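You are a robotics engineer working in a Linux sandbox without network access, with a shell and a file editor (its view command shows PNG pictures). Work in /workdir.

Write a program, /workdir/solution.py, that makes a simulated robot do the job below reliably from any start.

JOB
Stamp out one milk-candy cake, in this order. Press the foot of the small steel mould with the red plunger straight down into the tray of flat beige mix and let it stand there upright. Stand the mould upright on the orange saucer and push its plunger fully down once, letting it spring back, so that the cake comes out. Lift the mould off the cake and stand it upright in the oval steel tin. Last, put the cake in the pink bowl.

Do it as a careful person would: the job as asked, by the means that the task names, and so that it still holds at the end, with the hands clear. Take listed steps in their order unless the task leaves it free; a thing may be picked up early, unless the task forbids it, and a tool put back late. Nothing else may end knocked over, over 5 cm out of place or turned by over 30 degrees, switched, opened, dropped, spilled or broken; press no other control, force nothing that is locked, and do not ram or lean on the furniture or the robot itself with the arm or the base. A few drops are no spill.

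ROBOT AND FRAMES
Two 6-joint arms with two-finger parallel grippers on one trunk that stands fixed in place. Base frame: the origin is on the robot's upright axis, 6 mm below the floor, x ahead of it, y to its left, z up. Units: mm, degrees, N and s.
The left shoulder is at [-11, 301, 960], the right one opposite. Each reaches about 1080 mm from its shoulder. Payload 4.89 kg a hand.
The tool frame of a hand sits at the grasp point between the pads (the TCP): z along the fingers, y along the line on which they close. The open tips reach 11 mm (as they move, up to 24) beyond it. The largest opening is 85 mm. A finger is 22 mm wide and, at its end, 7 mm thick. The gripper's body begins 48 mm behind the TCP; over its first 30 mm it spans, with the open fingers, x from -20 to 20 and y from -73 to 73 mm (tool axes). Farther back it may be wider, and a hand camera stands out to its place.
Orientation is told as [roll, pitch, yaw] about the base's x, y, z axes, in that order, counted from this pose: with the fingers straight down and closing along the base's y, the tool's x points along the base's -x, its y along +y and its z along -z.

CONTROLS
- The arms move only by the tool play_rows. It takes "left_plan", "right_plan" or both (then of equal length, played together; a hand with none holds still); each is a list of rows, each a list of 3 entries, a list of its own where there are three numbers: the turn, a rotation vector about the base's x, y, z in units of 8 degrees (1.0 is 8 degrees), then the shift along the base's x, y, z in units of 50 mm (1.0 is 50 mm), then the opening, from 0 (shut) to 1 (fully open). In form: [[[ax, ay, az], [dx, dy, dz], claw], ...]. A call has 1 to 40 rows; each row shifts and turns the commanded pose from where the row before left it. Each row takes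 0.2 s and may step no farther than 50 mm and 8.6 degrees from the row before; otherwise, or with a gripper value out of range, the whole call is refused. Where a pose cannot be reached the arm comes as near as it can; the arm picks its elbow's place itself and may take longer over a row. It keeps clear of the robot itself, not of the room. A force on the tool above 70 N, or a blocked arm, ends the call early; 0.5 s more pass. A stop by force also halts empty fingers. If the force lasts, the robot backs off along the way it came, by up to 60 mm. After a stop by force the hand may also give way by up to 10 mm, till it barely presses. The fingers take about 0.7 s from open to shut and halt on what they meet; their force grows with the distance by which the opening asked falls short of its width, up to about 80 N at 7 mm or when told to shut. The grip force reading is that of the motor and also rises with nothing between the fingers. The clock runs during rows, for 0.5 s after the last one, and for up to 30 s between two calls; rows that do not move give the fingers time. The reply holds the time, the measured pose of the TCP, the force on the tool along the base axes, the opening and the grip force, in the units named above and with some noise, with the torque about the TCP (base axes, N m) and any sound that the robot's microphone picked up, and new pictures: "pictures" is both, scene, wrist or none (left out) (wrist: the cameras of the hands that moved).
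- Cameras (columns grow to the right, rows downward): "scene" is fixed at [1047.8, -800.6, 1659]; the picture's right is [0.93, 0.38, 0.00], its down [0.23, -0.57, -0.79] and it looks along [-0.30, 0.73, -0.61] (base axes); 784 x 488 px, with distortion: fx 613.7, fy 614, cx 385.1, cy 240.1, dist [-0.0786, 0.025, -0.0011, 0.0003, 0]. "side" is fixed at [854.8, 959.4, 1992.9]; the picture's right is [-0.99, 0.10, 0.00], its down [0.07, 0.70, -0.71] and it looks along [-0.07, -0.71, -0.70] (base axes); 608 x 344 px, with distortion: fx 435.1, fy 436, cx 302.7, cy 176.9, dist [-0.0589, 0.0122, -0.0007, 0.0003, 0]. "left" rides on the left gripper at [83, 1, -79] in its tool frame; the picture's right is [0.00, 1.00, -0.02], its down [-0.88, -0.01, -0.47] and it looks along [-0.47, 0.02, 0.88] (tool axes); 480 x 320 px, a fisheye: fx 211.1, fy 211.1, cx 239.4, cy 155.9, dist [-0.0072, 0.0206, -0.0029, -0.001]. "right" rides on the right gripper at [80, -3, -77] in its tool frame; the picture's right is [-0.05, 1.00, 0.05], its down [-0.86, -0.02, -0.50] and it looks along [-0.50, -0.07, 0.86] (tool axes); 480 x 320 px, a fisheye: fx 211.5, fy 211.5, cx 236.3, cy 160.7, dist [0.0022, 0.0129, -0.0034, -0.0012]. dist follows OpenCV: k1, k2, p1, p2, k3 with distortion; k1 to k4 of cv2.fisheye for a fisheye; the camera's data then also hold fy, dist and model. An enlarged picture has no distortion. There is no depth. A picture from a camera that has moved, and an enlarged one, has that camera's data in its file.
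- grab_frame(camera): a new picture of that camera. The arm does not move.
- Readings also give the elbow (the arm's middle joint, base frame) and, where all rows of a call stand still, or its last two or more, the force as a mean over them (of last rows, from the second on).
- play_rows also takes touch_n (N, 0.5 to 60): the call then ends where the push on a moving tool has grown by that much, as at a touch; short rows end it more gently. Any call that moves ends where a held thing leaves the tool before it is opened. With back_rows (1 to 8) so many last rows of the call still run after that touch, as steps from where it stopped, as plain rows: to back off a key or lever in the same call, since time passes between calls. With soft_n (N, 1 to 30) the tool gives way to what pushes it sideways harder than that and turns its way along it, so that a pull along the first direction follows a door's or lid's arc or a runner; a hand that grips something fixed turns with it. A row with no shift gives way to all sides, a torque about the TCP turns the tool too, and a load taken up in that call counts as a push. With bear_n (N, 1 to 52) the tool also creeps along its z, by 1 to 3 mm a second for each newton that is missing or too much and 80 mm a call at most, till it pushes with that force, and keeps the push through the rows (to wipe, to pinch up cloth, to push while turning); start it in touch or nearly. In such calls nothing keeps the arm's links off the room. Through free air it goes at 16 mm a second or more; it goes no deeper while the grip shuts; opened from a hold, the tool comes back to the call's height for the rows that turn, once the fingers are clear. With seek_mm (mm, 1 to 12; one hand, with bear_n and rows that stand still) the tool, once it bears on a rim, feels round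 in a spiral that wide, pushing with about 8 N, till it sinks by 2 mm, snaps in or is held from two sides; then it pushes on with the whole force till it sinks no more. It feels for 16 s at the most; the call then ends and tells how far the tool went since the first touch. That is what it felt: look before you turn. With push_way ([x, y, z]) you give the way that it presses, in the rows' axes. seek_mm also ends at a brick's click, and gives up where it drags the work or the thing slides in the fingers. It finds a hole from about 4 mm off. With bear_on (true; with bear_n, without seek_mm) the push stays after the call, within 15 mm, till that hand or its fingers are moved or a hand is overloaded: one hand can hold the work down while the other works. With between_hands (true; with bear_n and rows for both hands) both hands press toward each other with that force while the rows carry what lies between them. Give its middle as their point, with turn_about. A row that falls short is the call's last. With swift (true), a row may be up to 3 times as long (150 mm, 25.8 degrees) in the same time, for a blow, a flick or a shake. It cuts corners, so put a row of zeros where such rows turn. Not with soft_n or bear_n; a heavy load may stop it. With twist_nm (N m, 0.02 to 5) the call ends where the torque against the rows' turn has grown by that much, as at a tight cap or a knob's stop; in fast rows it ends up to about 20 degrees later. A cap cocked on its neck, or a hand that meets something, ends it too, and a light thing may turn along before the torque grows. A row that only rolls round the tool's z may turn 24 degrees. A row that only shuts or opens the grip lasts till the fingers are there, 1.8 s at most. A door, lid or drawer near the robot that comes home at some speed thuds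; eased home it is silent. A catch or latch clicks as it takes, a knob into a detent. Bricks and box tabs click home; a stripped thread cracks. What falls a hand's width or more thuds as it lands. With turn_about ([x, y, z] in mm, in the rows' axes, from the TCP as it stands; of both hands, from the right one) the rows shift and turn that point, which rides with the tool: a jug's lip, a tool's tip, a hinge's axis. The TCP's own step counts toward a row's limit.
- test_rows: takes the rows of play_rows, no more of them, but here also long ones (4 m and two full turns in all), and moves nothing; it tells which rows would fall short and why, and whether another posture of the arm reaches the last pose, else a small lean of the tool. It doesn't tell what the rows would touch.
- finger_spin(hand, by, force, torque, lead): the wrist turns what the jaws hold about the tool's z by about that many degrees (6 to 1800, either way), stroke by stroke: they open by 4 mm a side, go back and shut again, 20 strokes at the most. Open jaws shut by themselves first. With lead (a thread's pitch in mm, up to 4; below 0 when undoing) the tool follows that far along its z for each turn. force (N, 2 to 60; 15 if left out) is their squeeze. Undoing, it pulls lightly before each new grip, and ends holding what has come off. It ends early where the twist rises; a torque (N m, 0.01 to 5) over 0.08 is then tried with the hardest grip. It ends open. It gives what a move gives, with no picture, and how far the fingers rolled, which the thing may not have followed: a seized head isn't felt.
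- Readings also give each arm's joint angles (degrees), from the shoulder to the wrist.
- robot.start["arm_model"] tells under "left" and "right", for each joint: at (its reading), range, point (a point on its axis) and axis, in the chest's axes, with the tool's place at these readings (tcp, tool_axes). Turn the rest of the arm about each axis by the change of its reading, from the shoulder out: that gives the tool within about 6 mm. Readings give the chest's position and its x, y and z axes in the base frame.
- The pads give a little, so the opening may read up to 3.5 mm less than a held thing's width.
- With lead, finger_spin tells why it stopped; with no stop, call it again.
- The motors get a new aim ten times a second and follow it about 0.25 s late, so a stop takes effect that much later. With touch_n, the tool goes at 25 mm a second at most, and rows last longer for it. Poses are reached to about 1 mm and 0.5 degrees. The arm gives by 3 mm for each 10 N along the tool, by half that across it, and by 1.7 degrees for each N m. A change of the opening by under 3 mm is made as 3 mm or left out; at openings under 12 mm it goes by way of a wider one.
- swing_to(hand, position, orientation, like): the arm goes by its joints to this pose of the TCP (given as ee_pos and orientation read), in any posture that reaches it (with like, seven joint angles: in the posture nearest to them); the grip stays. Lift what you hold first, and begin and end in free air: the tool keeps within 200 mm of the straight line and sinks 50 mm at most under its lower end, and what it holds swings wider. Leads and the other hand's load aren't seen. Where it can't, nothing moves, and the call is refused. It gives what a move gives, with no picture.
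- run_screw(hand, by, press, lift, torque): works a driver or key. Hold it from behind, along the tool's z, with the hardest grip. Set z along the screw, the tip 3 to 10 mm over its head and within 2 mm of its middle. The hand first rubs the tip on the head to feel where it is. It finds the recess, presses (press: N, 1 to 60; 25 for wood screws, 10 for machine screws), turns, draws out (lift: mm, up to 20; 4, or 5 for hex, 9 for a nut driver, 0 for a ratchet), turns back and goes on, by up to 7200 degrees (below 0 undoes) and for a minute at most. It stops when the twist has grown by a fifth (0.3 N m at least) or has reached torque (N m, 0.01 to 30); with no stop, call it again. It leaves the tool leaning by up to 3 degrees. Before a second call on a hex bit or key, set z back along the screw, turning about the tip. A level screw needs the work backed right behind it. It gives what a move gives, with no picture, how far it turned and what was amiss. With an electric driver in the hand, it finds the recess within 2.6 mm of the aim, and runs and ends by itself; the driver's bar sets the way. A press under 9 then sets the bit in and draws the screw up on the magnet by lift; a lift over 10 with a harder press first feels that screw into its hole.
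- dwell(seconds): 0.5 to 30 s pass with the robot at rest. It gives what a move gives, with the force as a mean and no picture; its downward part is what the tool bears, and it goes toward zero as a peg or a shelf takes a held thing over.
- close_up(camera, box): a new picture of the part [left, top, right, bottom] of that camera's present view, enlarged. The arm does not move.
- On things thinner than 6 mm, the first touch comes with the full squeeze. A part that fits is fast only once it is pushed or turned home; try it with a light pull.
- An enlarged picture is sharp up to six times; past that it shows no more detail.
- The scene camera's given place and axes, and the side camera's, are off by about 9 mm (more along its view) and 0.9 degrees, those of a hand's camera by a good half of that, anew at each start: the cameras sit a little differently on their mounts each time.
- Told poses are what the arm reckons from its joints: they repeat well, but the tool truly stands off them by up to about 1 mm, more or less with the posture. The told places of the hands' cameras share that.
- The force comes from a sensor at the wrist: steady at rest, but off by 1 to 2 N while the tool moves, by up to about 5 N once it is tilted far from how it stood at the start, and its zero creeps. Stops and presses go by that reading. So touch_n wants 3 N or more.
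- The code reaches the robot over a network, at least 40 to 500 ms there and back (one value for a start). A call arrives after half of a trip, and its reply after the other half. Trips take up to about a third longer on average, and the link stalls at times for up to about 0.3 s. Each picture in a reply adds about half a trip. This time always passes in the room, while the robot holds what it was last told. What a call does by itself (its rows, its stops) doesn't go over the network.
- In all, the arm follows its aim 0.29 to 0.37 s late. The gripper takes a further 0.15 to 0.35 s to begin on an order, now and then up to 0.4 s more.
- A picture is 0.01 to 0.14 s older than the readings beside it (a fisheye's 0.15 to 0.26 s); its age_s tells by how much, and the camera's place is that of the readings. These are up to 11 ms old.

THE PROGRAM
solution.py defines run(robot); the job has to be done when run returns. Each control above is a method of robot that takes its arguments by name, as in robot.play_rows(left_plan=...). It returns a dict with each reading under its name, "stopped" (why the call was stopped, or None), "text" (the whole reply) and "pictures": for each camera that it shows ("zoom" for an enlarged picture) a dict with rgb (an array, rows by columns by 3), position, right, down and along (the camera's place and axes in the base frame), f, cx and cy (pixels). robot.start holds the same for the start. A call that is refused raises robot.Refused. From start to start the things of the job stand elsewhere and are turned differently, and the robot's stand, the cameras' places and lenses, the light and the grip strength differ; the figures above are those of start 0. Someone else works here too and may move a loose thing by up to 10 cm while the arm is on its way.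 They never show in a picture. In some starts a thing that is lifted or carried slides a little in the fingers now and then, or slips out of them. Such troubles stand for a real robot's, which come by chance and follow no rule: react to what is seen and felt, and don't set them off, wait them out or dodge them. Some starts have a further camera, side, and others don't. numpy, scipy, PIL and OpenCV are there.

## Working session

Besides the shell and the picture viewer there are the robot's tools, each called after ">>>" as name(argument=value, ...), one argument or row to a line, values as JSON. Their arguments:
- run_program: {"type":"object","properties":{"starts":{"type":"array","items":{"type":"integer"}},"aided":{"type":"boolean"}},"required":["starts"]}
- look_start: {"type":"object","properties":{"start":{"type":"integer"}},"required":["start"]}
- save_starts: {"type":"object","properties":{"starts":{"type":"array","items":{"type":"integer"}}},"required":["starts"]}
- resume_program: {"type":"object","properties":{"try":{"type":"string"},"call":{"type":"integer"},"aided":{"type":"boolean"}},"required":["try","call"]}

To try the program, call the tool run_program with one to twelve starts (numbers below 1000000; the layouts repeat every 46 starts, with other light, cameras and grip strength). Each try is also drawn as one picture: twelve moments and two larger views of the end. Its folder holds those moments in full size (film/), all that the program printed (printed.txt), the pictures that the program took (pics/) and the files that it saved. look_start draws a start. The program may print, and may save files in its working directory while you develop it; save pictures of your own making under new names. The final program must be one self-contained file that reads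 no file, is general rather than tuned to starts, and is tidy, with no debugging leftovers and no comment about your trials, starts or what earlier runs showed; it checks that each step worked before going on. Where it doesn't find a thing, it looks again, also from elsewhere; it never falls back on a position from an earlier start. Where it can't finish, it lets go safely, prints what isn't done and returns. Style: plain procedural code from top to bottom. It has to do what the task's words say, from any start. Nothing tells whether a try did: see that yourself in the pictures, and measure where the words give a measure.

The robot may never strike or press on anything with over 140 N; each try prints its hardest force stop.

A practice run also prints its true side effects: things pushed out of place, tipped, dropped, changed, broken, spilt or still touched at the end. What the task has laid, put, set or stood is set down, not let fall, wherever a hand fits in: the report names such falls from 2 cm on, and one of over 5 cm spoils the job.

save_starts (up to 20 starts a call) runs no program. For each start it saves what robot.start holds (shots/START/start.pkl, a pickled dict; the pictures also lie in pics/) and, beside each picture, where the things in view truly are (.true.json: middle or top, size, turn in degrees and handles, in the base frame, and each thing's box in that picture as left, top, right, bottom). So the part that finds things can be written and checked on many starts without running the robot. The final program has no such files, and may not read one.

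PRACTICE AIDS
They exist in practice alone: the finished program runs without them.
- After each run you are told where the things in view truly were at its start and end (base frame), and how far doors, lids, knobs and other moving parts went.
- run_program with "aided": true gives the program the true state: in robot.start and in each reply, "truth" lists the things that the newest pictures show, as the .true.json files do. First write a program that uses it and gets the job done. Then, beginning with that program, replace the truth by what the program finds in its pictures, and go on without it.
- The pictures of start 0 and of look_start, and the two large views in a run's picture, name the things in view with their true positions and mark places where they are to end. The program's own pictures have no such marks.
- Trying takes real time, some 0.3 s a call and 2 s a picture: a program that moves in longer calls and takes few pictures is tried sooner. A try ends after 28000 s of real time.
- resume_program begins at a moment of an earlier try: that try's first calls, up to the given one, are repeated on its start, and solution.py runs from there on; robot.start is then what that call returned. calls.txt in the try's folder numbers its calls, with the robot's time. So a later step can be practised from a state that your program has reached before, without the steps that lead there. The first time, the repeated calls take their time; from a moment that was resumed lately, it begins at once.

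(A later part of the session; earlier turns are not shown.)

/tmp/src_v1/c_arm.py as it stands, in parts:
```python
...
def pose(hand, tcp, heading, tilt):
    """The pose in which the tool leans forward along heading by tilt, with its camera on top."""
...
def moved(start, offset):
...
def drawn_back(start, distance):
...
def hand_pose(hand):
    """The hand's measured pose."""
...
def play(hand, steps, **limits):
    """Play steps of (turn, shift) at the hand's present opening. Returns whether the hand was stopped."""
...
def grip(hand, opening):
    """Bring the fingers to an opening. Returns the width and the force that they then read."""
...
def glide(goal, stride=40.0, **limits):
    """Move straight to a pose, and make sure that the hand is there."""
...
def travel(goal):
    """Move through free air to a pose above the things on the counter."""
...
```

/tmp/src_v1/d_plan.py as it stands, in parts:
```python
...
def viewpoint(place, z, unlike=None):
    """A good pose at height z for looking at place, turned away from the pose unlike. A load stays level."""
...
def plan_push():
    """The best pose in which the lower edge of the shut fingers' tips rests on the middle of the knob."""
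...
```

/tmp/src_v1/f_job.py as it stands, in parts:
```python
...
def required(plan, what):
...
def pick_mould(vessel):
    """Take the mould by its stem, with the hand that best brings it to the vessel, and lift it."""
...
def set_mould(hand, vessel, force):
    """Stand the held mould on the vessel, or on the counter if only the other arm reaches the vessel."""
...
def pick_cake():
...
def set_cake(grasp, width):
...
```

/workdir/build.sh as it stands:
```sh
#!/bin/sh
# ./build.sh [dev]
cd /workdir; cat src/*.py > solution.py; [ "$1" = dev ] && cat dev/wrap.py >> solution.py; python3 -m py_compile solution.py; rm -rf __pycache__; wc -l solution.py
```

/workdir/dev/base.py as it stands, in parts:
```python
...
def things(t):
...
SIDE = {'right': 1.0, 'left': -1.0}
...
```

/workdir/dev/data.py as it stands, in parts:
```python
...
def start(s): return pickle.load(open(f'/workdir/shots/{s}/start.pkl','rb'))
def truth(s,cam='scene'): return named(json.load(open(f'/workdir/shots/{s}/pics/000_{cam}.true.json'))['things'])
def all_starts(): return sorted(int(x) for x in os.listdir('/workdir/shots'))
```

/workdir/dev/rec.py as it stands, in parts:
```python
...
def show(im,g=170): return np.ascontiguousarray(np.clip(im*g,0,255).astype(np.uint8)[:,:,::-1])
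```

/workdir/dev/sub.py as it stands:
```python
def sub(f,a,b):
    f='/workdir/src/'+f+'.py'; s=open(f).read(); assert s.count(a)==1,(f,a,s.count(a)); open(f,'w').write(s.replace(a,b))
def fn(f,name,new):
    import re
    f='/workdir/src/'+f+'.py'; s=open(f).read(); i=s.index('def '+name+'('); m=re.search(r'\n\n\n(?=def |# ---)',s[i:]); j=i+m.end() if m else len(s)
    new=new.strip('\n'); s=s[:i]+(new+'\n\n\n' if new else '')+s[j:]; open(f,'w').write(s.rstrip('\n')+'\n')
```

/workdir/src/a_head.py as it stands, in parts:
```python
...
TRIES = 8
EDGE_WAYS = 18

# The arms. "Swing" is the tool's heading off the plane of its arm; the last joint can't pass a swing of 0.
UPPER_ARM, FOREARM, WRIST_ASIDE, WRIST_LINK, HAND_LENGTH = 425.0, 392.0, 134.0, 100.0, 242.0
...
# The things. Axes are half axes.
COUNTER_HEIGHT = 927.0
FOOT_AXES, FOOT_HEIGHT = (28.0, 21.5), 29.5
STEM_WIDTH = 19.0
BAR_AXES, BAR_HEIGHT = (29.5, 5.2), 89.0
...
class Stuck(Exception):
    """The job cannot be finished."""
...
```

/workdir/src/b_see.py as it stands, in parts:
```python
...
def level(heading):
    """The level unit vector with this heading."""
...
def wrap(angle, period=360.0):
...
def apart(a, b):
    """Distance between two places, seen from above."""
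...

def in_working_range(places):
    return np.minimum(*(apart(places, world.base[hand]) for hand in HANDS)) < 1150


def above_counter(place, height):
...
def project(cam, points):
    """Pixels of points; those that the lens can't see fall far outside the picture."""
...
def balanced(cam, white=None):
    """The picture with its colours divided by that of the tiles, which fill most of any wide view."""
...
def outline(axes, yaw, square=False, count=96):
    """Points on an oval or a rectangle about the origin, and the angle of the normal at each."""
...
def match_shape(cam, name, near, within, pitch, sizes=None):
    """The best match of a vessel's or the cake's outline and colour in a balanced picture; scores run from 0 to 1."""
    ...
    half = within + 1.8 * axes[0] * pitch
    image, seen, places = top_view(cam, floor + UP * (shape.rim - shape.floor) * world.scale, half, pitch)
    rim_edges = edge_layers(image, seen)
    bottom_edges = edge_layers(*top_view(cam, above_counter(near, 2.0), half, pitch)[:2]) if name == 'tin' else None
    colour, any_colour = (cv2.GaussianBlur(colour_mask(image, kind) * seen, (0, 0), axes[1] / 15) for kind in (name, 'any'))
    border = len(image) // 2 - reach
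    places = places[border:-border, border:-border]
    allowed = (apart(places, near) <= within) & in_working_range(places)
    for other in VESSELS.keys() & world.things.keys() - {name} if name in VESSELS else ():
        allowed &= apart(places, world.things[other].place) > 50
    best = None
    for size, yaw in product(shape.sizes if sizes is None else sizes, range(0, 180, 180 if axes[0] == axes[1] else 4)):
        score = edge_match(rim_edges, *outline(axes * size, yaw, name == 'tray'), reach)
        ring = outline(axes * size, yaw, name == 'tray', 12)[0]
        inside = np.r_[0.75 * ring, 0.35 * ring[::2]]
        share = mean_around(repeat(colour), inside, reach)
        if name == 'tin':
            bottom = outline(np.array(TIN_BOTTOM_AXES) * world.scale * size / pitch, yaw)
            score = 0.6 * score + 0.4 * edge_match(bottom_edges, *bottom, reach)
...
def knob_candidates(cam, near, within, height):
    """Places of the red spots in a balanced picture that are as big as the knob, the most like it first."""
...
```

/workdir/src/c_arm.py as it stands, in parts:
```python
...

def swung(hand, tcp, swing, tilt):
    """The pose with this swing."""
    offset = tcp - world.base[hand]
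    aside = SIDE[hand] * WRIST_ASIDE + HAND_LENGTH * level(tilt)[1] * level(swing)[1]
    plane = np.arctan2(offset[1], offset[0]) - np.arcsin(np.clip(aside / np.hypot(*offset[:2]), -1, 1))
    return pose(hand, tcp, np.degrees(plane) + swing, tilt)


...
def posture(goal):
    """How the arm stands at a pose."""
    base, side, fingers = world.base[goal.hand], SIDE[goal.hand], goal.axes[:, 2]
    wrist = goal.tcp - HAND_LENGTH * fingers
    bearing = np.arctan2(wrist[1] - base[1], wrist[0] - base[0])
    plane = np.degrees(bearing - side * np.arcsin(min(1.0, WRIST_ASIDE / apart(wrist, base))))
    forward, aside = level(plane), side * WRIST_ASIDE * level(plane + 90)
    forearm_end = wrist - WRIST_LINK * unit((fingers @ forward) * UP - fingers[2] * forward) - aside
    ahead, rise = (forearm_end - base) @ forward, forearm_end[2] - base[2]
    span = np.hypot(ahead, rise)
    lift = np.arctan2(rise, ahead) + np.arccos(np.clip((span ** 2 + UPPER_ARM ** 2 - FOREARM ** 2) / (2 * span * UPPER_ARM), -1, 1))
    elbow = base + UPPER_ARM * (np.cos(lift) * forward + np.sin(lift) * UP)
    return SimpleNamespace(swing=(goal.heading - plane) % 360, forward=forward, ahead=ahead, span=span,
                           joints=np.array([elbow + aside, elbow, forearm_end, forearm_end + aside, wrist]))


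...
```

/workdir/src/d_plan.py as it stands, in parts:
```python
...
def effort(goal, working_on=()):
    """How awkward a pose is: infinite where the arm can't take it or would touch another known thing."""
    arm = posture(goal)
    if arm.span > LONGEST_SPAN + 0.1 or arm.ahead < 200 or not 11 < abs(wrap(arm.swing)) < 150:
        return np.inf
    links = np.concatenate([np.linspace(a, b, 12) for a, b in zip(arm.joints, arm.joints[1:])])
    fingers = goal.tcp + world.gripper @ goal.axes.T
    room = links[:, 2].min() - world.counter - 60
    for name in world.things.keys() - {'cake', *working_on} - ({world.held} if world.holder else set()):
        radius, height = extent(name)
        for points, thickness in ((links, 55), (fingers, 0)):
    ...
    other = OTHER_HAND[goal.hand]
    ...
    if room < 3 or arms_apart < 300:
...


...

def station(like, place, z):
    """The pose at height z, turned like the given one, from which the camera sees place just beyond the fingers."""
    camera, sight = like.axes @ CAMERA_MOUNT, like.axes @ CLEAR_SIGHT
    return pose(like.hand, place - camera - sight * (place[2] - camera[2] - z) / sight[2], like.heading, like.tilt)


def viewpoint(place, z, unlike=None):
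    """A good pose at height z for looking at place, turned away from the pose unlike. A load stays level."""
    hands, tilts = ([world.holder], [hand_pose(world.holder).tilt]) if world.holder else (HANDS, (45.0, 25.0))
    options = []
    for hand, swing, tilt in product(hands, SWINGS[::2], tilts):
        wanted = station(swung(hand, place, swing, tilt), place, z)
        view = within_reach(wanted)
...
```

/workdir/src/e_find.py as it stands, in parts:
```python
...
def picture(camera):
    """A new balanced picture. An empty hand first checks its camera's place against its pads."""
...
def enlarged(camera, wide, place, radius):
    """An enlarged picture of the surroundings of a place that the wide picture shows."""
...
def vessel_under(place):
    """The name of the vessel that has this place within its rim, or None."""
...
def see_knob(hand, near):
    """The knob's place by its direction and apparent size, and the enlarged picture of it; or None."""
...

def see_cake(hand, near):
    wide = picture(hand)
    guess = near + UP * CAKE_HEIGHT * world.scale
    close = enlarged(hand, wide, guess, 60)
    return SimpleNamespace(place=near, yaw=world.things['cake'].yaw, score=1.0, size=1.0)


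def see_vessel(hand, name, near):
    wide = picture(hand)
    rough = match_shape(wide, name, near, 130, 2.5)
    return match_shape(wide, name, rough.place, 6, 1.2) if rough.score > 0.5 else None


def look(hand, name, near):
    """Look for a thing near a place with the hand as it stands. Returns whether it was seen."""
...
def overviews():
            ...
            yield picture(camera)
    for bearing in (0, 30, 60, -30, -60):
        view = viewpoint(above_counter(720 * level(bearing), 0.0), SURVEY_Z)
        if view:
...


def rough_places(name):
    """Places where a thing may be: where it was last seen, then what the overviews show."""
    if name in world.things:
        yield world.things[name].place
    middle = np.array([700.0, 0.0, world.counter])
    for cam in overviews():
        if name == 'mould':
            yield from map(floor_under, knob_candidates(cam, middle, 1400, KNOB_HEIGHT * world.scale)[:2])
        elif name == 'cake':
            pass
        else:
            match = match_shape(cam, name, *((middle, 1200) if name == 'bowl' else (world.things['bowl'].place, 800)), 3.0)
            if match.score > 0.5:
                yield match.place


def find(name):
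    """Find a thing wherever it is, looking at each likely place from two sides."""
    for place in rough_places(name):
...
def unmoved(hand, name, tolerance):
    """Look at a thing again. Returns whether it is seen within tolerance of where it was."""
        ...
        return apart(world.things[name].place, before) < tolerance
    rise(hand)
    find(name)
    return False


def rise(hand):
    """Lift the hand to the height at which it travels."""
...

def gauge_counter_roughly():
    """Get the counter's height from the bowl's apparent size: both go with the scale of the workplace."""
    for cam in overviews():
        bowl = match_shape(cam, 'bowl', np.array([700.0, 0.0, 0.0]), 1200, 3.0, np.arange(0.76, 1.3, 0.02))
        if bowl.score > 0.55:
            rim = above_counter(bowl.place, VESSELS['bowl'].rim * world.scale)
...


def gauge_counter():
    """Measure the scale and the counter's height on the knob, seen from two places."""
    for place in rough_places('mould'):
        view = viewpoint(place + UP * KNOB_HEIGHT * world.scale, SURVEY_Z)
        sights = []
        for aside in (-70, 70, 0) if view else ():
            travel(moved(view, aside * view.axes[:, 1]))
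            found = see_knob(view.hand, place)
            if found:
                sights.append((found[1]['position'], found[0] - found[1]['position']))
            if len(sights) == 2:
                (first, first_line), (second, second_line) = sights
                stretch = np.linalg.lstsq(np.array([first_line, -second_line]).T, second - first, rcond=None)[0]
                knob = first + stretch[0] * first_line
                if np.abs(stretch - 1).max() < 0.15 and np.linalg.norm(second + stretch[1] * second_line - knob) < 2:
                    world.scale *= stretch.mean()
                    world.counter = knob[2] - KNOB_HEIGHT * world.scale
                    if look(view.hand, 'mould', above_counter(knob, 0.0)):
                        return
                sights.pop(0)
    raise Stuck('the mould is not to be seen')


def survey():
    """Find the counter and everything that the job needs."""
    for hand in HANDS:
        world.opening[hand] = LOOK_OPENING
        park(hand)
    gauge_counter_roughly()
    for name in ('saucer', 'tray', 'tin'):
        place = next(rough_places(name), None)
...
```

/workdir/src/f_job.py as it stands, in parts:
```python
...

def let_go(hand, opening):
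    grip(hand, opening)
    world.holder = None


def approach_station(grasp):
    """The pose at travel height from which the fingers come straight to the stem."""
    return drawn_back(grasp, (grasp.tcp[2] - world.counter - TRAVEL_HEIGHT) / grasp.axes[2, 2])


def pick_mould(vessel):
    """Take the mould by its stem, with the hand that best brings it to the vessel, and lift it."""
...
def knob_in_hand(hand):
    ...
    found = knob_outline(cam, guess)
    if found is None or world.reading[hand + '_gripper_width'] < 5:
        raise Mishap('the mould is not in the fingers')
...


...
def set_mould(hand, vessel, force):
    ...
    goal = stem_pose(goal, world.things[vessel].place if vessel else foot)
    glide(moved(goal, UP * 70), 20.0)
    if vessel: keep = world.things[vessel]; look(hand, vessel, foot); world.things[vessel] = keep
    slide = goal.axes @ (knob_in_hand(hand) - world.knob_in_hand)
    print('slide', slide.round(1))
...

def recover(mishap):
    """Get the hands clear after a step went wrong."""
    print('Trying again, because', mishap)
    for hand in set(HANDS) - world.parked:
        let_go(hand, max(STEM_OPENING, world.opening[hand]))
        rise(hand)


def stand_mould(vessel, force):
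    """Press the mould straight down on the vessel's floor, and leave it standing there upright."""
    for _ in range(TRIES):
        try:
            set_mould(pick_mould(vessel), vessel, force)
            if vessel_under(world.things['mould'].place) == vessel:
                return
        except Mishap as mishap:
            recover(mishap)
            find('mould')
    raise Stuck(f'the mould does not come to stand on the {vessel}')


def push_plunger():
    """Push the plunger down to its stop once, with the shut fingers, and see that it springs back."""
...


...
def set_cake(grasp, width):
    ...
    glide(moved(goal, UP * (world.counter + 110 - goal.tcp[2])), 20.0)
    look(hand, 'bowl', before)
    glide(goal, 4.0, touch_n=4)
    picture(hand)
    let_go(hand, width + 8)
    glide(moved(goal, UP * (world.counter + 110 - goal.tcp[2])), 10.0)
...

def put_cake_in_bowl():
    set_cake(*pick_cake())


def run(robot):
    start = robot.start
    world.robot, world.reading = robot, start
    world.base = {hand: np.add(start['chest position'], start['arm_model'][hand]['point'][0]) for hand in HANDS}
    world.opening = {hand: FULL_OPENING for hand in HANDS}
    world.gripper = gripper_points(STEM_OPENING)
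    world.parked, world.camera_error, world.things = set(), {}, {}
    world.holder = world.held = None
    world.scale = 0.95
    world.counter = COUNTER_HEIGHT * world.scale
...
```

View /tmp/m.png

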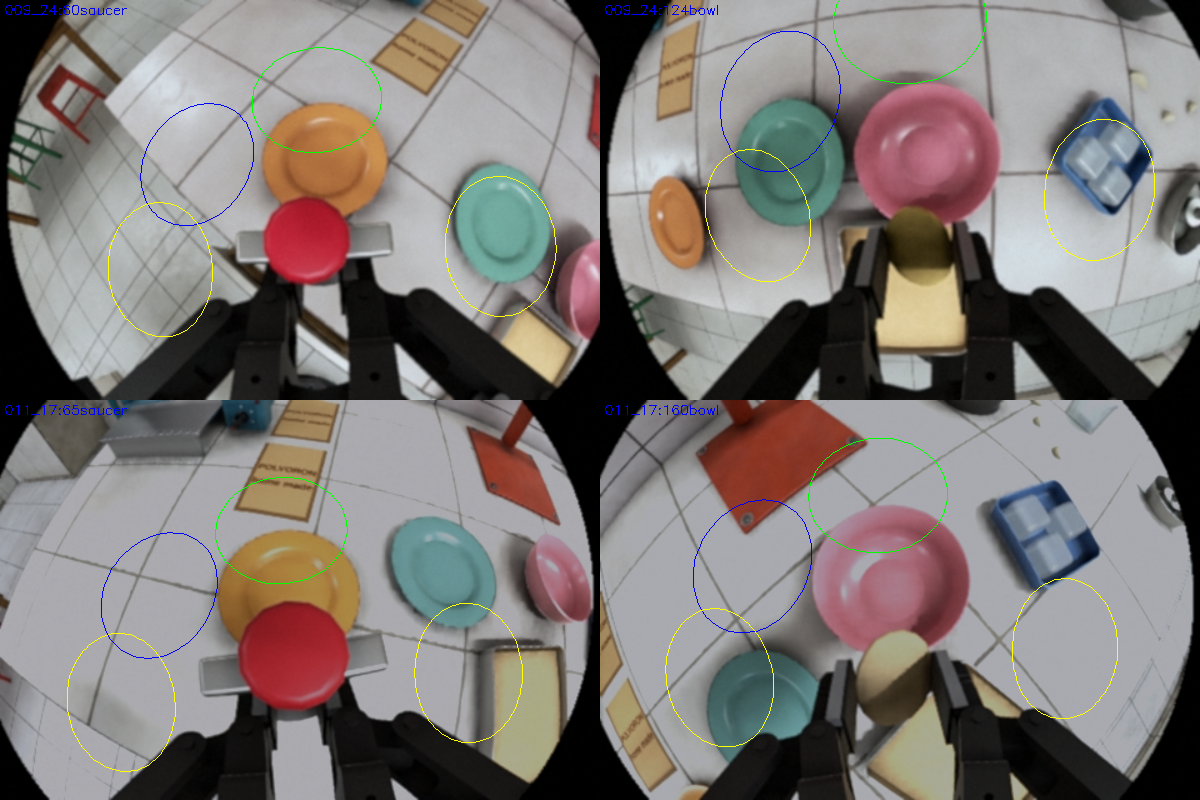

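```bash
cd /workdir && cat > /tmp/ed.py <<'EOF'
exec(open('/workdir/dev/sub.py').read())
fn('d_plan','station','''
def station(like, place, z):
    """The pose at height z, turned like the given one, from which the camera sees place past the fingers.

    A held mould hides much more, so the hand then stops well short of the place, on the side that it comes from.
    """
    camera, sight = like.axes @ CAMERA_MOUNT, like.axes @ CLEAR_SIGHT
    if world.held == 'mould':
        aside = wrap(bearing(hand_pose(like.hand).tcp, place) - like.heading)
        sight = 0.67 * level(like.heading + np.clip(aside, -80, 80)) - UP
    return pose(like.hand, place - camera - sight * (place[2] - camera[2] - z) / sight[2], like.heading, like.tilt)
''')
sub('b_see','def in_working_range(places):','''def bearing(origin, place):
    return np.degrees(np.arctan2(place[1] - origin[1], place[0] - origin[0]))


def in_working_range(places):''')
sub('c_arm','''    offset = tcp - world.base[hand]
    aside = SIDE[hand] * WRIST_ASIDE + HAND_LENGTH * level(tilt)[1] * level(swing)[1]
    plane = np.arctan2(offset[1], offset[0]) - np.arcsin(np.clip(aside / np.hypot(*offset[:2]), -1, 1))
    return pose(hand, tcp, np.degrees(plane) + swing, tilt)
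''','''    aside = SIDE[hand] * WRIST_ASIDE + HAND_LENGTH * level(tilt)[1] * level(swing)[1]
    return pose(hand, tcp, arm_plane(hand, tcp, aside) + swing, tilt)
''')
sub('c_arm','def swung(hand','''def arm_plane(hand, point, aside):
    """The heading of the arm's plane when a point of its hand lies so far to the left of that plane."""
    base = world.base[hand]
    return bearing(base, point) - np.degrees(np.arcsin(np.clip(aside / apart(point, base), -1, 1)))


def swung(hand''')
sub('c_arm','''    bearing = np.arctan2(wrist[1] - base[1], wrist[0] - base[0])
    plane = np.degrees(bearing - side * np.arcsin(min(1.0, WRIST_ASIDE / apart(wrist, base))))
''','''    plane = arm_plane(goal.hand, wrist, side * WRIST_ASIDE)
''')
sub('d_plan',"{'cake', *working_on} - ({world.held} if world.holder else set())","{'cake', world.held, *working_on}")
fn('e_find','see_cake','''
def see_cake(hand, near):
    """The cake as the hand sees it, if it lies flat."""
    wide = picture(hand)
    rough = match_shape(wide, 'cake', near, 130, 1.2, sizes=(0.96, 1.02))
    if rough.score < LEAST_MATCH:
        return None
    close = enlarged(hand, wide, rough.place + UP * CAKE_HEIGHT * world.scale, 60)
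    cake = match_shape(close, 'cake', rough.place, 10, 0.6)
    return cake if cake.score > LEAST_CAKE_MATCH else None
''')
sub('e_find',"if rough.score > 0.5 else None","if rough.score > LEAST_MATCH else None")
sub('a_head','EDGE_WAYS = 18\n','EDGE_WAYS = 18\nLEAST_MATCH, LEAST_CAKE_MATCH = 0.42, 0.62\n')
sub('b_see',"""    for other in VESSELS.keys() & world.things.keys() - {name} if name in VESSELS else ():
        allowed &= apart(places, world.things[other].place) > 50
""","""    for other in (VESSELS.keys() - {name} if name in VESSELS else {'mould'}) & world.things.keys():
        allowed &= apart(places, world.things[other].place) > (50 if name in VESSELS else 30)
""")
fn('e_find','rough_places','''
def rough_places(name):
    """Places where a thing may be: where it was last seen, then what the overviews show."""
    if name in world.things:
        yield world.things[name].place
    middle, within = np.array([700.0, 0.0, world.counter]), 1200
    if name in world.things:
        middle, within = world.things[name].place, 400
    elif 'bowl' in world.things:
        middle, within = world.things['bowl'].place, 800
    for cam in overviews():
        if name == 'mould':
            yield from map(floor_under, knob_candidates(cam, middle, within, KNOB_HEIGHT * world.scale)[:2])
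        else:
            match = match_shape(cam, name, middle, within, 2.0 if name == 'cake' else 3.0)
            if match.score > LEAST_MATCH:
                yield match.place
''')
sub('e_find',"for bearing in (0, 30, 60, -30, -60):\n        view = viewpoint(above_counter(720 * level(bearing)","for heading in (0, 30, 60, -30, -60):\n        view = viewpoint(above_counter(720 * level(heading)")
sub('e_find',"if bowl.score > 0.55:","if bowl.score > LEAST_MATCH:")
fn('e_find','gauge_counter','''
def gauge_counter():
    """Measure the scale and the counter's height on the knob, seen from two places close to it."""
    for place in rough_places('mould'):
        view = viewpoint(place + UP * KNOB_HEIGHT * world.scale, SURVEY_Z)
        if view is None:
            continue
        travel(view)
        found = see_knob(view.hand, place)
        if found is None or abs(found[0][2] - world.counter - KNOB_HEIGHT * world.scale) > 60:
            continue
        place = found[0] - UP * KNOB_HEIGHT * world.scale
        view, sights = station(view, found[0], place[2] + TRAVEL_HEIGHT + 20), []
        for aside in (-55, 55, 0):
            travel(moved(view, aside * view.axes[:, 1]))
            found = see_knob(view.hand, place)
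            if found:
                sights.append((found[1]['position'], found[0] - found[1]['position']))
            if len(sights) == 2:
                (first, first_line), (second, second_line) = sights
                stretch = np.linalg.lstsq(np.array([first_line, -second_line]).T, second - first, rcond=None)[0]
                knob = first + stretch[0] * first_line
                if np.abs(stretch - 1).max() < 0.15 and np.linalg.norm(second + stretch[1] * second_line - knob) < 2:
                    world.scale *= stretch.mean()
                    world.counter = knob[2] - KNOB_HEIGHT * world.scale
                    if look(view.hand, 'mould', above_counter(knob, 0.0)):
                        return
                sights.pop(0)
    raise Stuck('the mould is not to be seen')
''')
fn('f_job','let_go','''
def let_go(hand, opening):
    grip(hand, opening)
    world.holder = world.held = None


def holds_something(hand):
    """Whether the fingers are kept from the opening that was asked of them."""
    return (world.reading[hand + '_gripper_width'] > max(world.opening[hand] + 0.5, 5.0)
            and world.reading[hand + '_gripper_force'] > 1.0)
''')
sub('f_job',"if found is None or world.reading[hand + '_gripper_width'] < 5:","if found is None or not holds_something(hand):")
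sub('f_job',"    if vessel: keep = world.things[vessel]; look(hand, vessel, foot); world.things[vessel] = keep\n","")
sub('f_job',"    glide(moved(goal, UP * 70), 20.0)\n","    travel(moved(goal, UP * (world.counter + TRAVEL_HEIGHT - goal.tcp[2])))\n    glide(moved(goal, UP * 60), 20.0)\n")
sub('f_job',"""    rise(hand)
    unmoved(hand, 'mould', 10)
""","""    rise(hand)
    for name in (vessel, 'mould') if vessel else ('mould',):
        unmoved(hand, name, 10)
""")
fn('f_job','recover','''
def recover(mishap):
    """Get the hands clear after a step went wrong. What is still held stays in the fingers."""
    print('Trying again, because', mishap)
    for hand in set(HANDS) - world.parked:
        if world.holder != hand or not holds_something(hand):
            let_go(hand, max(STEM_OPENING, world.opening[hand]))
        rise(hand)
''')
fn('f_job','stand_mould','''
def stand_mould(vessel, force):
    """Press the mould straight down on the vessel's floor, and leave it standing there upright."""
    for _ in range(TRIES):
        try:
            set_mould(world.holder or pick_mould(vessel), vessel, force)
            if vessel_under(world.things['mould'].place) == vessel:
                return
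        except Mishap as mishap:
            recover(mishap)
    raise Stuck(f'the mould does not come to stand on the {vessel}')
''')
fn('f_job','push_plunger','''
def push_to_stop(push):
    """From 10 mm above the knob, push down until the hand sinks no more, and come back. Returns whether it went all the way."""
    hand, stroke, step = push.hand, PLUNGER_TRAVEL * world.scale, (np.zeros(3), -2.0 * UP)
    count, depths = int((6 + stroke) / 2), []
    stopped, bottomed = play(hand, [step] * count), False
    while not (stopped or bottomed) and world.reading[hand + '_force'][2] < 58 and max(depths, default=0) < stroke + 8:
        stopped, count = play(hand, [step]), count + 1
        depths.append(push.tcp[2] - hand_pose(hand).tcp[2])
        bottomed = len(depths) > 2 and depths[-1] - depths[-3] < 0.55 and depths[-1] > stroke - 4
    print('plunger', stopped, np.round(depths, 1), round(stroke, 1), world.reading[hand + '_force'])
    play(hand, [(np.zeros(3), 2.0 * UP)] * count)
    return bottomed


def push_plunger():
    """Push the plunger down to its stop once, with the shut fingers, and see that it springs back."""
    for _ in range(TRIES):
        if vessel_under(world.things['mould'].place) != 'saucer':
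            stand_mould('saucer', 4)
        push = required(plan_push(), 'push the plunger')
        view = moved(drawn_back(push, 70), -UP * 20)
        travel(view)
        if unmoved(push.hand, 'mould', 2):
            break
    else:
        raise Stuck('the mould does not stay in one place')
    grip(push.hand, 0.0)
    glide(moved(push, UP * 10), 15.0)
    bottomed = push_to_stop(push)
    world.opening[push.hand] = STEM_OPENING
    glide(view, 15.0)
    unmoved(push.hand, 'mould', 5)
    if not bottomed:
        raise Stuck('the plunger did not go down to its stop')
    mould = world.things['mould']
    world.things['cake'] = SimpleNamespace(place=mould.place.copy(), yaw=mould.yaw, size=1.0)
''')
sub('f_job',"    look(hand, 'bowl', before)\n    glide(goal, 4.0, touch_n=4)\n    picture(hand)\n","    glide(goal, 4.0, touch_n=4)\n")
fn('f_job','put_cake_in_bowl','''
def put_cake_in_bowl():
    grasp = None
    for _ in range(TRIES):
        try:
            grasp = grasp if world.holder else pick_cake()
            set_cake(*grasp)
            if vessel_under(world.things['cake'].place) == 'bowl':
                return
        except Mishap as mishap:
            recover(mishap)
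    raise Stuck('the cake does not get into the bowl')
''')
EOF
python3 /tmp/ed.py && cat > dev/t1.py <<'EOF'
exec(open('/workdir/dev/rec.py').read())
camn=sys.argv[1]
world.base={'left':np.array([60,420,960.]),'right':np.array([60,-420,960.])}
for s in (map(int,sys.argv[2:]) if sys.argv[2:] else all_starts()):
    t0=time.time(); world.things={}
    d=start(s); T=truth(s); cam=balanced(d['pictures'][camn])
    world.scale=0.95; world.counter=927*0.95
    overviews=lambda: [cam]
    try: gauge_counter_roughly()
    except Stuck: print(s,'no bowl'); continue
    b=world.things['bowl']
    o=f"{s:2d} dz {world.counter-T['mould']['foot_top_z'][0]:4.0f} bowl {b.score:.2f} {apart(b.place,T['bowl']['p']):3.0f}"
    F=world.things
    for n in ('saucer','tray','tin'):
        f=F[n]=match_shape(cam,n,b.place,800,3.0)
        c2=dict(cam,rgb=cam['rgb'].copy()); u=project(cam,f.place+UP*25+outline((110,110),0)[0]).astype(np.int32); cv2.fillPoly(c2['rgb'],[u],(1,1,1))
        g=match_shape(c2,n,b.place,800,3.0)
        o+=f" | {n} {f.score:.2f} ({g.score:.2f}) {apart(f.place,T[n]['p']):3.0f}"
    ks=knob_candidates(cam,np.array([700,0,world.counter]),1200,109.5*world.scale)
    o+=' | knob '+' '.join(f"{apart(p,T['knob']['p']):.0f}" for p in ks[:2])
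    print(o,f'{time.time()-t0:.0f}s',flush=True)
EOF
./build.sh dev; (python3 dev/t1.py side > /tmp/side.txt &) ; python3 dev/t1.py scene > /tmp/scene.txt; sleep 5; cat /tmp/scene.txt; echo; cat /tmp/side.txt
```

```text
1258 solution.py
 0 dz    9 bowl 0.62  40 | saucer 0.78 (0.31)  73 | tray 0.81 (0.55)  41 | tin 0.60 (0.31)  34 | knob 34 7s
 1 dz  -16 bowl 0.72  13 | saucer 0.84 (0.38)   8 | tray 0.81 (0.34)   6 | tin 0.53 (0.30)  26 | knob 26 6s
 2 dz  -11 bowl 0.70  14 | saucer 0.82 (0.33)  15 | tray 0.80 (0.49)  19 | tin 0.61 (0.30)  16 | knob 7 6s
 3 dz   -4 bowl 0.61  14 | saucer 0.88 (0.36)  22 | tray 0.77 (0.50)  17 | tin 0.67 (0.39)  14 | knob 17 6s
 4 dz    5 bowl 0.81  39 | saucer 0.85 (0.35)  39 | tray 0.80 (0.53)  43 | tin 0.64 (0.34)  44 | knob 40 6s
 5 dz   -1 bowl 0.71  15 | saucer 0.86 (0.34)  29 | tray 0.81 (0.55)  25 | tin 0.60 (0.33)   7 | knob 8 6s
 6 dz   -1 bowl 0.70  26 | saucer 0.79 (0.35)  29 | tray 0.81 (0.55)  15 | tin 0.65 (0.38)  18 | knob 20 860 6s
 7 dz   -8 bowl 0.74   6 | saucer 0.84 (0.29)   9 | tray 0.84 (0.45)   8 | tin 0.61 (0.29)   5 | knob 6 6s
 8 dz   10 bowl 0.74  12 | saucer 0.82 (0.36)  14 | tray 0.84 (0.43)  17 | tin 0.61 (0.30)  27 | knob 26 272 6s
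 9 dz   -6 bowl 0.57   7 | saucer 0.76 (0.33)   8 | tray 0.75 (0.48)  11 | tin 0.51 (0.37)   5 | knob 4 6s
10 dz    6 bowl 0.62  10 | saucer 0.88 (0.35)  11 | tray 0.70 (0.54)   8 | tin 0.60 (0.32)   6 | knob 9 6s
11 dz   -3 bowl 0.69  25 | saucer 0.87 (0.32)  23 | tray 0.78 (0.50)  22 | tin 0.65 (0.49)  18 | knob 18 6s
12 dz  -27 bowl 0.73  19 | saucer 0.88 (0.36)  19 | tray 0.82 (0.48)  18 | tin 0.59 (0.38)  20 | knob 27 6s
13 dz  -16 bowl 0.67   6 | saucer 0.83 (0.33)   8 | tray 0.86 (0.51)   7 | tin 0.56 (0.42)   8 | knob 6 6s
14 dz  -14 bowl 0.80  10 | saucer 0.85 (0.37)   7 | tray 0.82 (0.30)   8 | tin 0.57 (0.33)  20 | knob 21 6s
15 dz   -1 bowl 0.69   7 | saucer 0.82 (0.37)  22 | tray 0.81 (0.54)  12 | tin 0.65 (0.39)  11 | knob 14 6s
16 dz   -4 bowl 0.83  18 | saucer 0.86 (0.35)   7 | tray 0.83 (0.61)  11 | tin 0.55 (0.29)  17 | knob 19 6s
17 dz   -7 bowl 0.84  17 | saucer 0.87 (0.37)  13 | tray 0.81 (0.58)  12 | tin 0.68 (0.37)  19 | knob 15 7s
18 dz   -8 bowl 0.61   7 | saucer 0.78 (0.37)   8 | tray 0.81 (0.49)   9 | tin 0.64 (0.41)  11 | knob 5 6s
19 dz  -17 bowl 0.63  17 | saucer 0.77 (0.38)  26 | tray 0.79 (0.54)  14 | tin 0.79 (0.32)  13 | knob 13 7s
20 dz    7 bowl 0.66  15 | saucer 0.83 (0.38)  24 | tray 0.86 (0.52)  11 | tin 0.69 (0.37)  12 | knob 15 7s
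21 dz    2 bowl 0.67  26 | saucer 0.89 (0.31)  27 | tray 0.82 (0.58)  24 | tin 0.59 (0.42)  27 | knob 26 7s
22 dz    5 bowl 0.60  32 | saucer 0.82 (0.35)  41 | tray 0.82 (0.55)  24 | tin 0.58 (0.46)  16 | knob 14 1198 7s
23 dz   -9 bowl 0.74  38 | saucer 0.82 (0.34)  36 | tray 0.79 (0.52)  29 | tin 0.59 (0.44)  27 | knob 27 7s
24 dz  -15 bowl 0.55   6 | saucer 0.88 (0.31)  18 | tray 0.83 (0.55)   3 | tin 0.57 (0.40)   5 | knob 3 6s
25 dz   -4 bowl 0.75  17 | saucer 0.87 (0.34)  21 | tray 0.80 (0.56)  20 | tin 0.59 (0.31)  20 | knob 13 6s
26 dz   10 bowl 0.74  13 | saucer 0.83 (0.37)  21 | tray 0.73 (0.53)   8 | tin 0.71 (0.34)  11 | knob 11 6s
27 dz  -16 bowl 0.78  18 | saucer 0.90 (0.36)  12 | tray 0.84 (0.53)  17 | tin 0.64 (0.36)  25 | knob 19 6s
28 dz  -24 bowl 0.79   5 | saucer 0.88 (0.37)   7 | tray 0.83 (0.61)   6 | tin 0.63 (0.35)   7 | knob 5 7s
29 dz    2 bowl 0.67  14 | saucer 0.82 (0.34)  17 | tray 0.84 (0.54)  14 | tin 0.63 (0.45)  10 | knob 7 666 7s
30 dz    3 bowl 0.64  21 | saucer 0.87 (0.39)  27 | tray 0.81 (0.60)  18 | tin 0.69 (0.37)  15 | knob 18 7s
31 dz   -5 bowl 0.71   7 | saucer 0.89 (0.35)   5 | tray 0.83 (0.62)   8 | tin 0.55 (0.33)   8 | knob 7 7s
32 dz    1 bowl 0.66   7 | saucer 0.82 (0.33)  10 | tray 0.83 (0.54)   8 | tin 0.59 (0.48)   8 | knob 8 7s
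33 dz   -6 bowl 0.64   3 | saucer 0.83 (0.35)   8 | tray 0.85 (0.50)  10 | tin 0.58 (0.40)   8 | knob 7 6s

 0 dz  -20 bowl 0.75   6 | saucer 0.84 (0.33)   3 | tray 0.85 (0.55)   6 | tin 0.68 (0.29)   8 | knob 11 7s
 1 dz  -13 bowl 0.53  17 | saucer 0.59 (0.34)  18 | tray 0.74 (0.51)  11 | tin 0.61 (0.32)  13 | knob 17 7s
 2 dz   -5 bowl 0.66  12 | saucer 0.83 (0.33)   1 | tray 0.79 (0.60)  11 | tin 0.54 (0.29)  17 | knob 16 6s
 3 dz   -9 bowl 0.66   7 | saucer 0.87 (0.30)   4 | tray 0.82 (0.53)   7 | tin 0.55 (0.30)  14 | knob 18 6s
 4 dz   53 bowl 0.58  50 | saucer 0.76 (0.40)  50 | tray 0.67 (0.47)  36 | tin 0.70 (0.41)  12 | knob 28 1141 6s
 5 dz    8 bowl 0.66  13 | saucer 0.77 (0.27)  14 | tray 0.74 (0.49)  10 | tin 0.56 (0.37)  11 | knob 11 6s
 6 dz  -22 bowl 0.60  12 | saucer 0.82 (0.32)   7 | tray 0.83 (0.58)  10 | tin 0.61 (0.31)  13 | knob 19 6s
 7 dz  -16 bowl 0.58  12 | saucer 0.77 (0.31)  22 | tray 0.79 (0.46)  10 | tin 0.64 (0.41)  10 | knob 16 6s
 8 dz  -16 bowl 0.66  19 | saucer 0.83 (0.36)  13 | tray 0.80 (0.51)  10 | tin 0.69 (0.37)  11 | knob 13 6s
 9 dz    2 bowl 0.67  11 | saucer 0.82 (0.35)   4 | tray 0.82 (0.46)   7 | tin 0.50 (0.29)  18 | knob 19 6s
10 dz  -16 bowl 0.63   4 | saucer 0.77 (0.33)   1 | tray 0.79 (0.51)   5 | tin 0.57 (0.28)   4 | knob 8 6s
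11 dz   -8 bowl 0.61   5 | saucer 0.78 (0.35)   7 | tray 0.84 (0.49)   5 | tin 0.64 (0.37)   4 | knob 4 6s
12 dz    7 bowl 0.64   3 | saucer 0.80 (0.34)   9 | tray 0.85 (0.48)   3 | tin 0.65 (0.34)   5 | knob 6 6s
13 dz    1 bowl 0.76   7 | saucer 0.85 (0.38)   3 | tray 0.79 (0.59)   5 | tin 0.64 (0.36)   7 | knob 7 6s
14 dz  -16 bowl 0.58  10 | saucer 0.80 (0.33)  16 | tray 0.79 (0.47)   5 | tin 0.58 (0.45)   5 | knob 9 6s
15 dz  -11 bowl 0.73  12 | saucer 0.88 (0.35)   8 | tray 0.82 (0.62)   9 | tin 0.51 (0.32)  17 | knob 19 6s
16 dz  -10 bowl 0.51  18 | saucer 0.77 (0.34)  18 | tray 0.81 (0.49)   9 | tin 0.59 (0.32)  10 | knob 9 6s
17 dz   -7 bowl 0.68   6 | saucer 0.81 (0.34)   9 | tray 0.82 (0.51)   8 | tin 0.82 (0.38)   5 | knob 5 7s
18 dz    1 bowl 0.79  10 | saucer 0.84 (0.42)  11 | tray 0.77 (0.61)   7 | tin 0.57 (0.32)  15 | knob 13 6s
19 dz   -2 bowl 0.73  16 | saucer 0.84 (0.36)  14 | tray 0.72 (0.57)  14 | tin 0.56 (0.40)  17 | knob 18 6s
20 dz   -7 bowl 0.66   3 | saucer 0.81 (0.35)   5 | tray 0.84 (0.57)   9 | tin 0.57 (0.36)   5 | knob 5 7s
21 dz   -7 bowl 0.59  15 | saucer 0.86 (0.37)  14 | tray 0.80 (0.54)  15 | tin 0.71 (0.37)  14 | knob 13 926 7s
22 dz  -18 bowl 0.51  12 | saucer 0.66 (0.33)  13 | tray 0.77 (0.56)  11 | tin 0.58 (0.38)  10 | knob 11 7s
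23 dz   -5 bowl 0.70  15 | saucer 0.80 (0.30)  19 | tray 0.74 (0.49)  15 | tin 0.84 (0.37)  15 | knob 14 1207 7s
24 dz   -7 bowl 0.66   7 | saucer 0.85 (0.36)   6 | tray 0.83 (0.66)   4 | tin 0.41 (0.33)  13 | knob 9 6s
25 dz   -2 bowl 0.57  10 | saucer 0.76 (0.40)  14 | tray 0.80 (0.46)   9 | tin 0.63 (0.38)   7 | knob 9 6s
26 dz   -5 bowl 0.72   8 | saucer 0.83 (0.33)  11 | tray 0.77 (0.60)  15 | tin 0.57 (0.30)   8 | knob 7 6s
27 dz  -21 bowl 0.56  20 | saucer 0.83 (0.35)  28 | tray 0.83 (0.50)  21 | tin 0.71 (0.52)  14 | knob 19 1004 6s
28 dz   -0 bowl 0.60  12 | saucer 0.85 (0.38)  18 | tray 0.84 (0.56)  14 | tin 0.71 (0.51)   7 | knob 10 7s
29 dz   -3 bowl 0.67  12 | saucer 0.83 (0.34)   7 | tray 0.77 (0.55)   5 | tin 0.67 (0.38)  15 | knob 20 7s
30 dz  -15 bowl 0.69   7 | saucer 0.83 (0.32)   5 | tray 0.79 (0.51)   5 | tin 0.69 (0.30)  14 | knob 14 7s
31 dz   22 bowl 0.69  18 | saucer 0.86 (0.36)  11 | tray 0.77 (0.54)  16 | tin 0.61 (0.34)  10 | knob 10 7s
32 dz  -14 bowl 0.60  26 | saucer 0.84 (0.34)  31 | tray 0.87 (0.52)  21 | tin 0.74 (0.31)  15 | knob 24 7s
33 dz   -5 bowl 0.70   7 | saucer 0.83 (0.36)   6 | tray 0.77 (0.57)   7 | tin 0.57 (0.36)   7 | knob 12 6s
```

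```bash
cd /workdir && python3 - <<'EOF'
exec(open('/workdir/dev/sub.py').read())
sub('e_find',"""    middle, within = np.array([700.0, 0.0, world.counter]), 1200
    if name in world.things:
        middle, within = world.things[name].place, 400
    elif 'bowl' in world.things:
        middle, within = world.things['bowl'].place, 800
""","""    middle, within = (world.things['bowl'].place, 850) if 'bowl' in world.things else WHOLE_COUNTER
""")
sub('e_find',"np.array([700.0, 0.0, 0.0]), 1200, 3.0","*WHOLE_COUNTER, 3.0")
sub('a_head',"COUNTER_HEIGHT = 927.0\n","COUNTER_HEIGHT = 927.0\nWHOLE_COUNTER = np.array([700.0, 0.0, 0.0]), 1200\n")
EOF
./build.sh dev
```

```text
1255 solution.py
```

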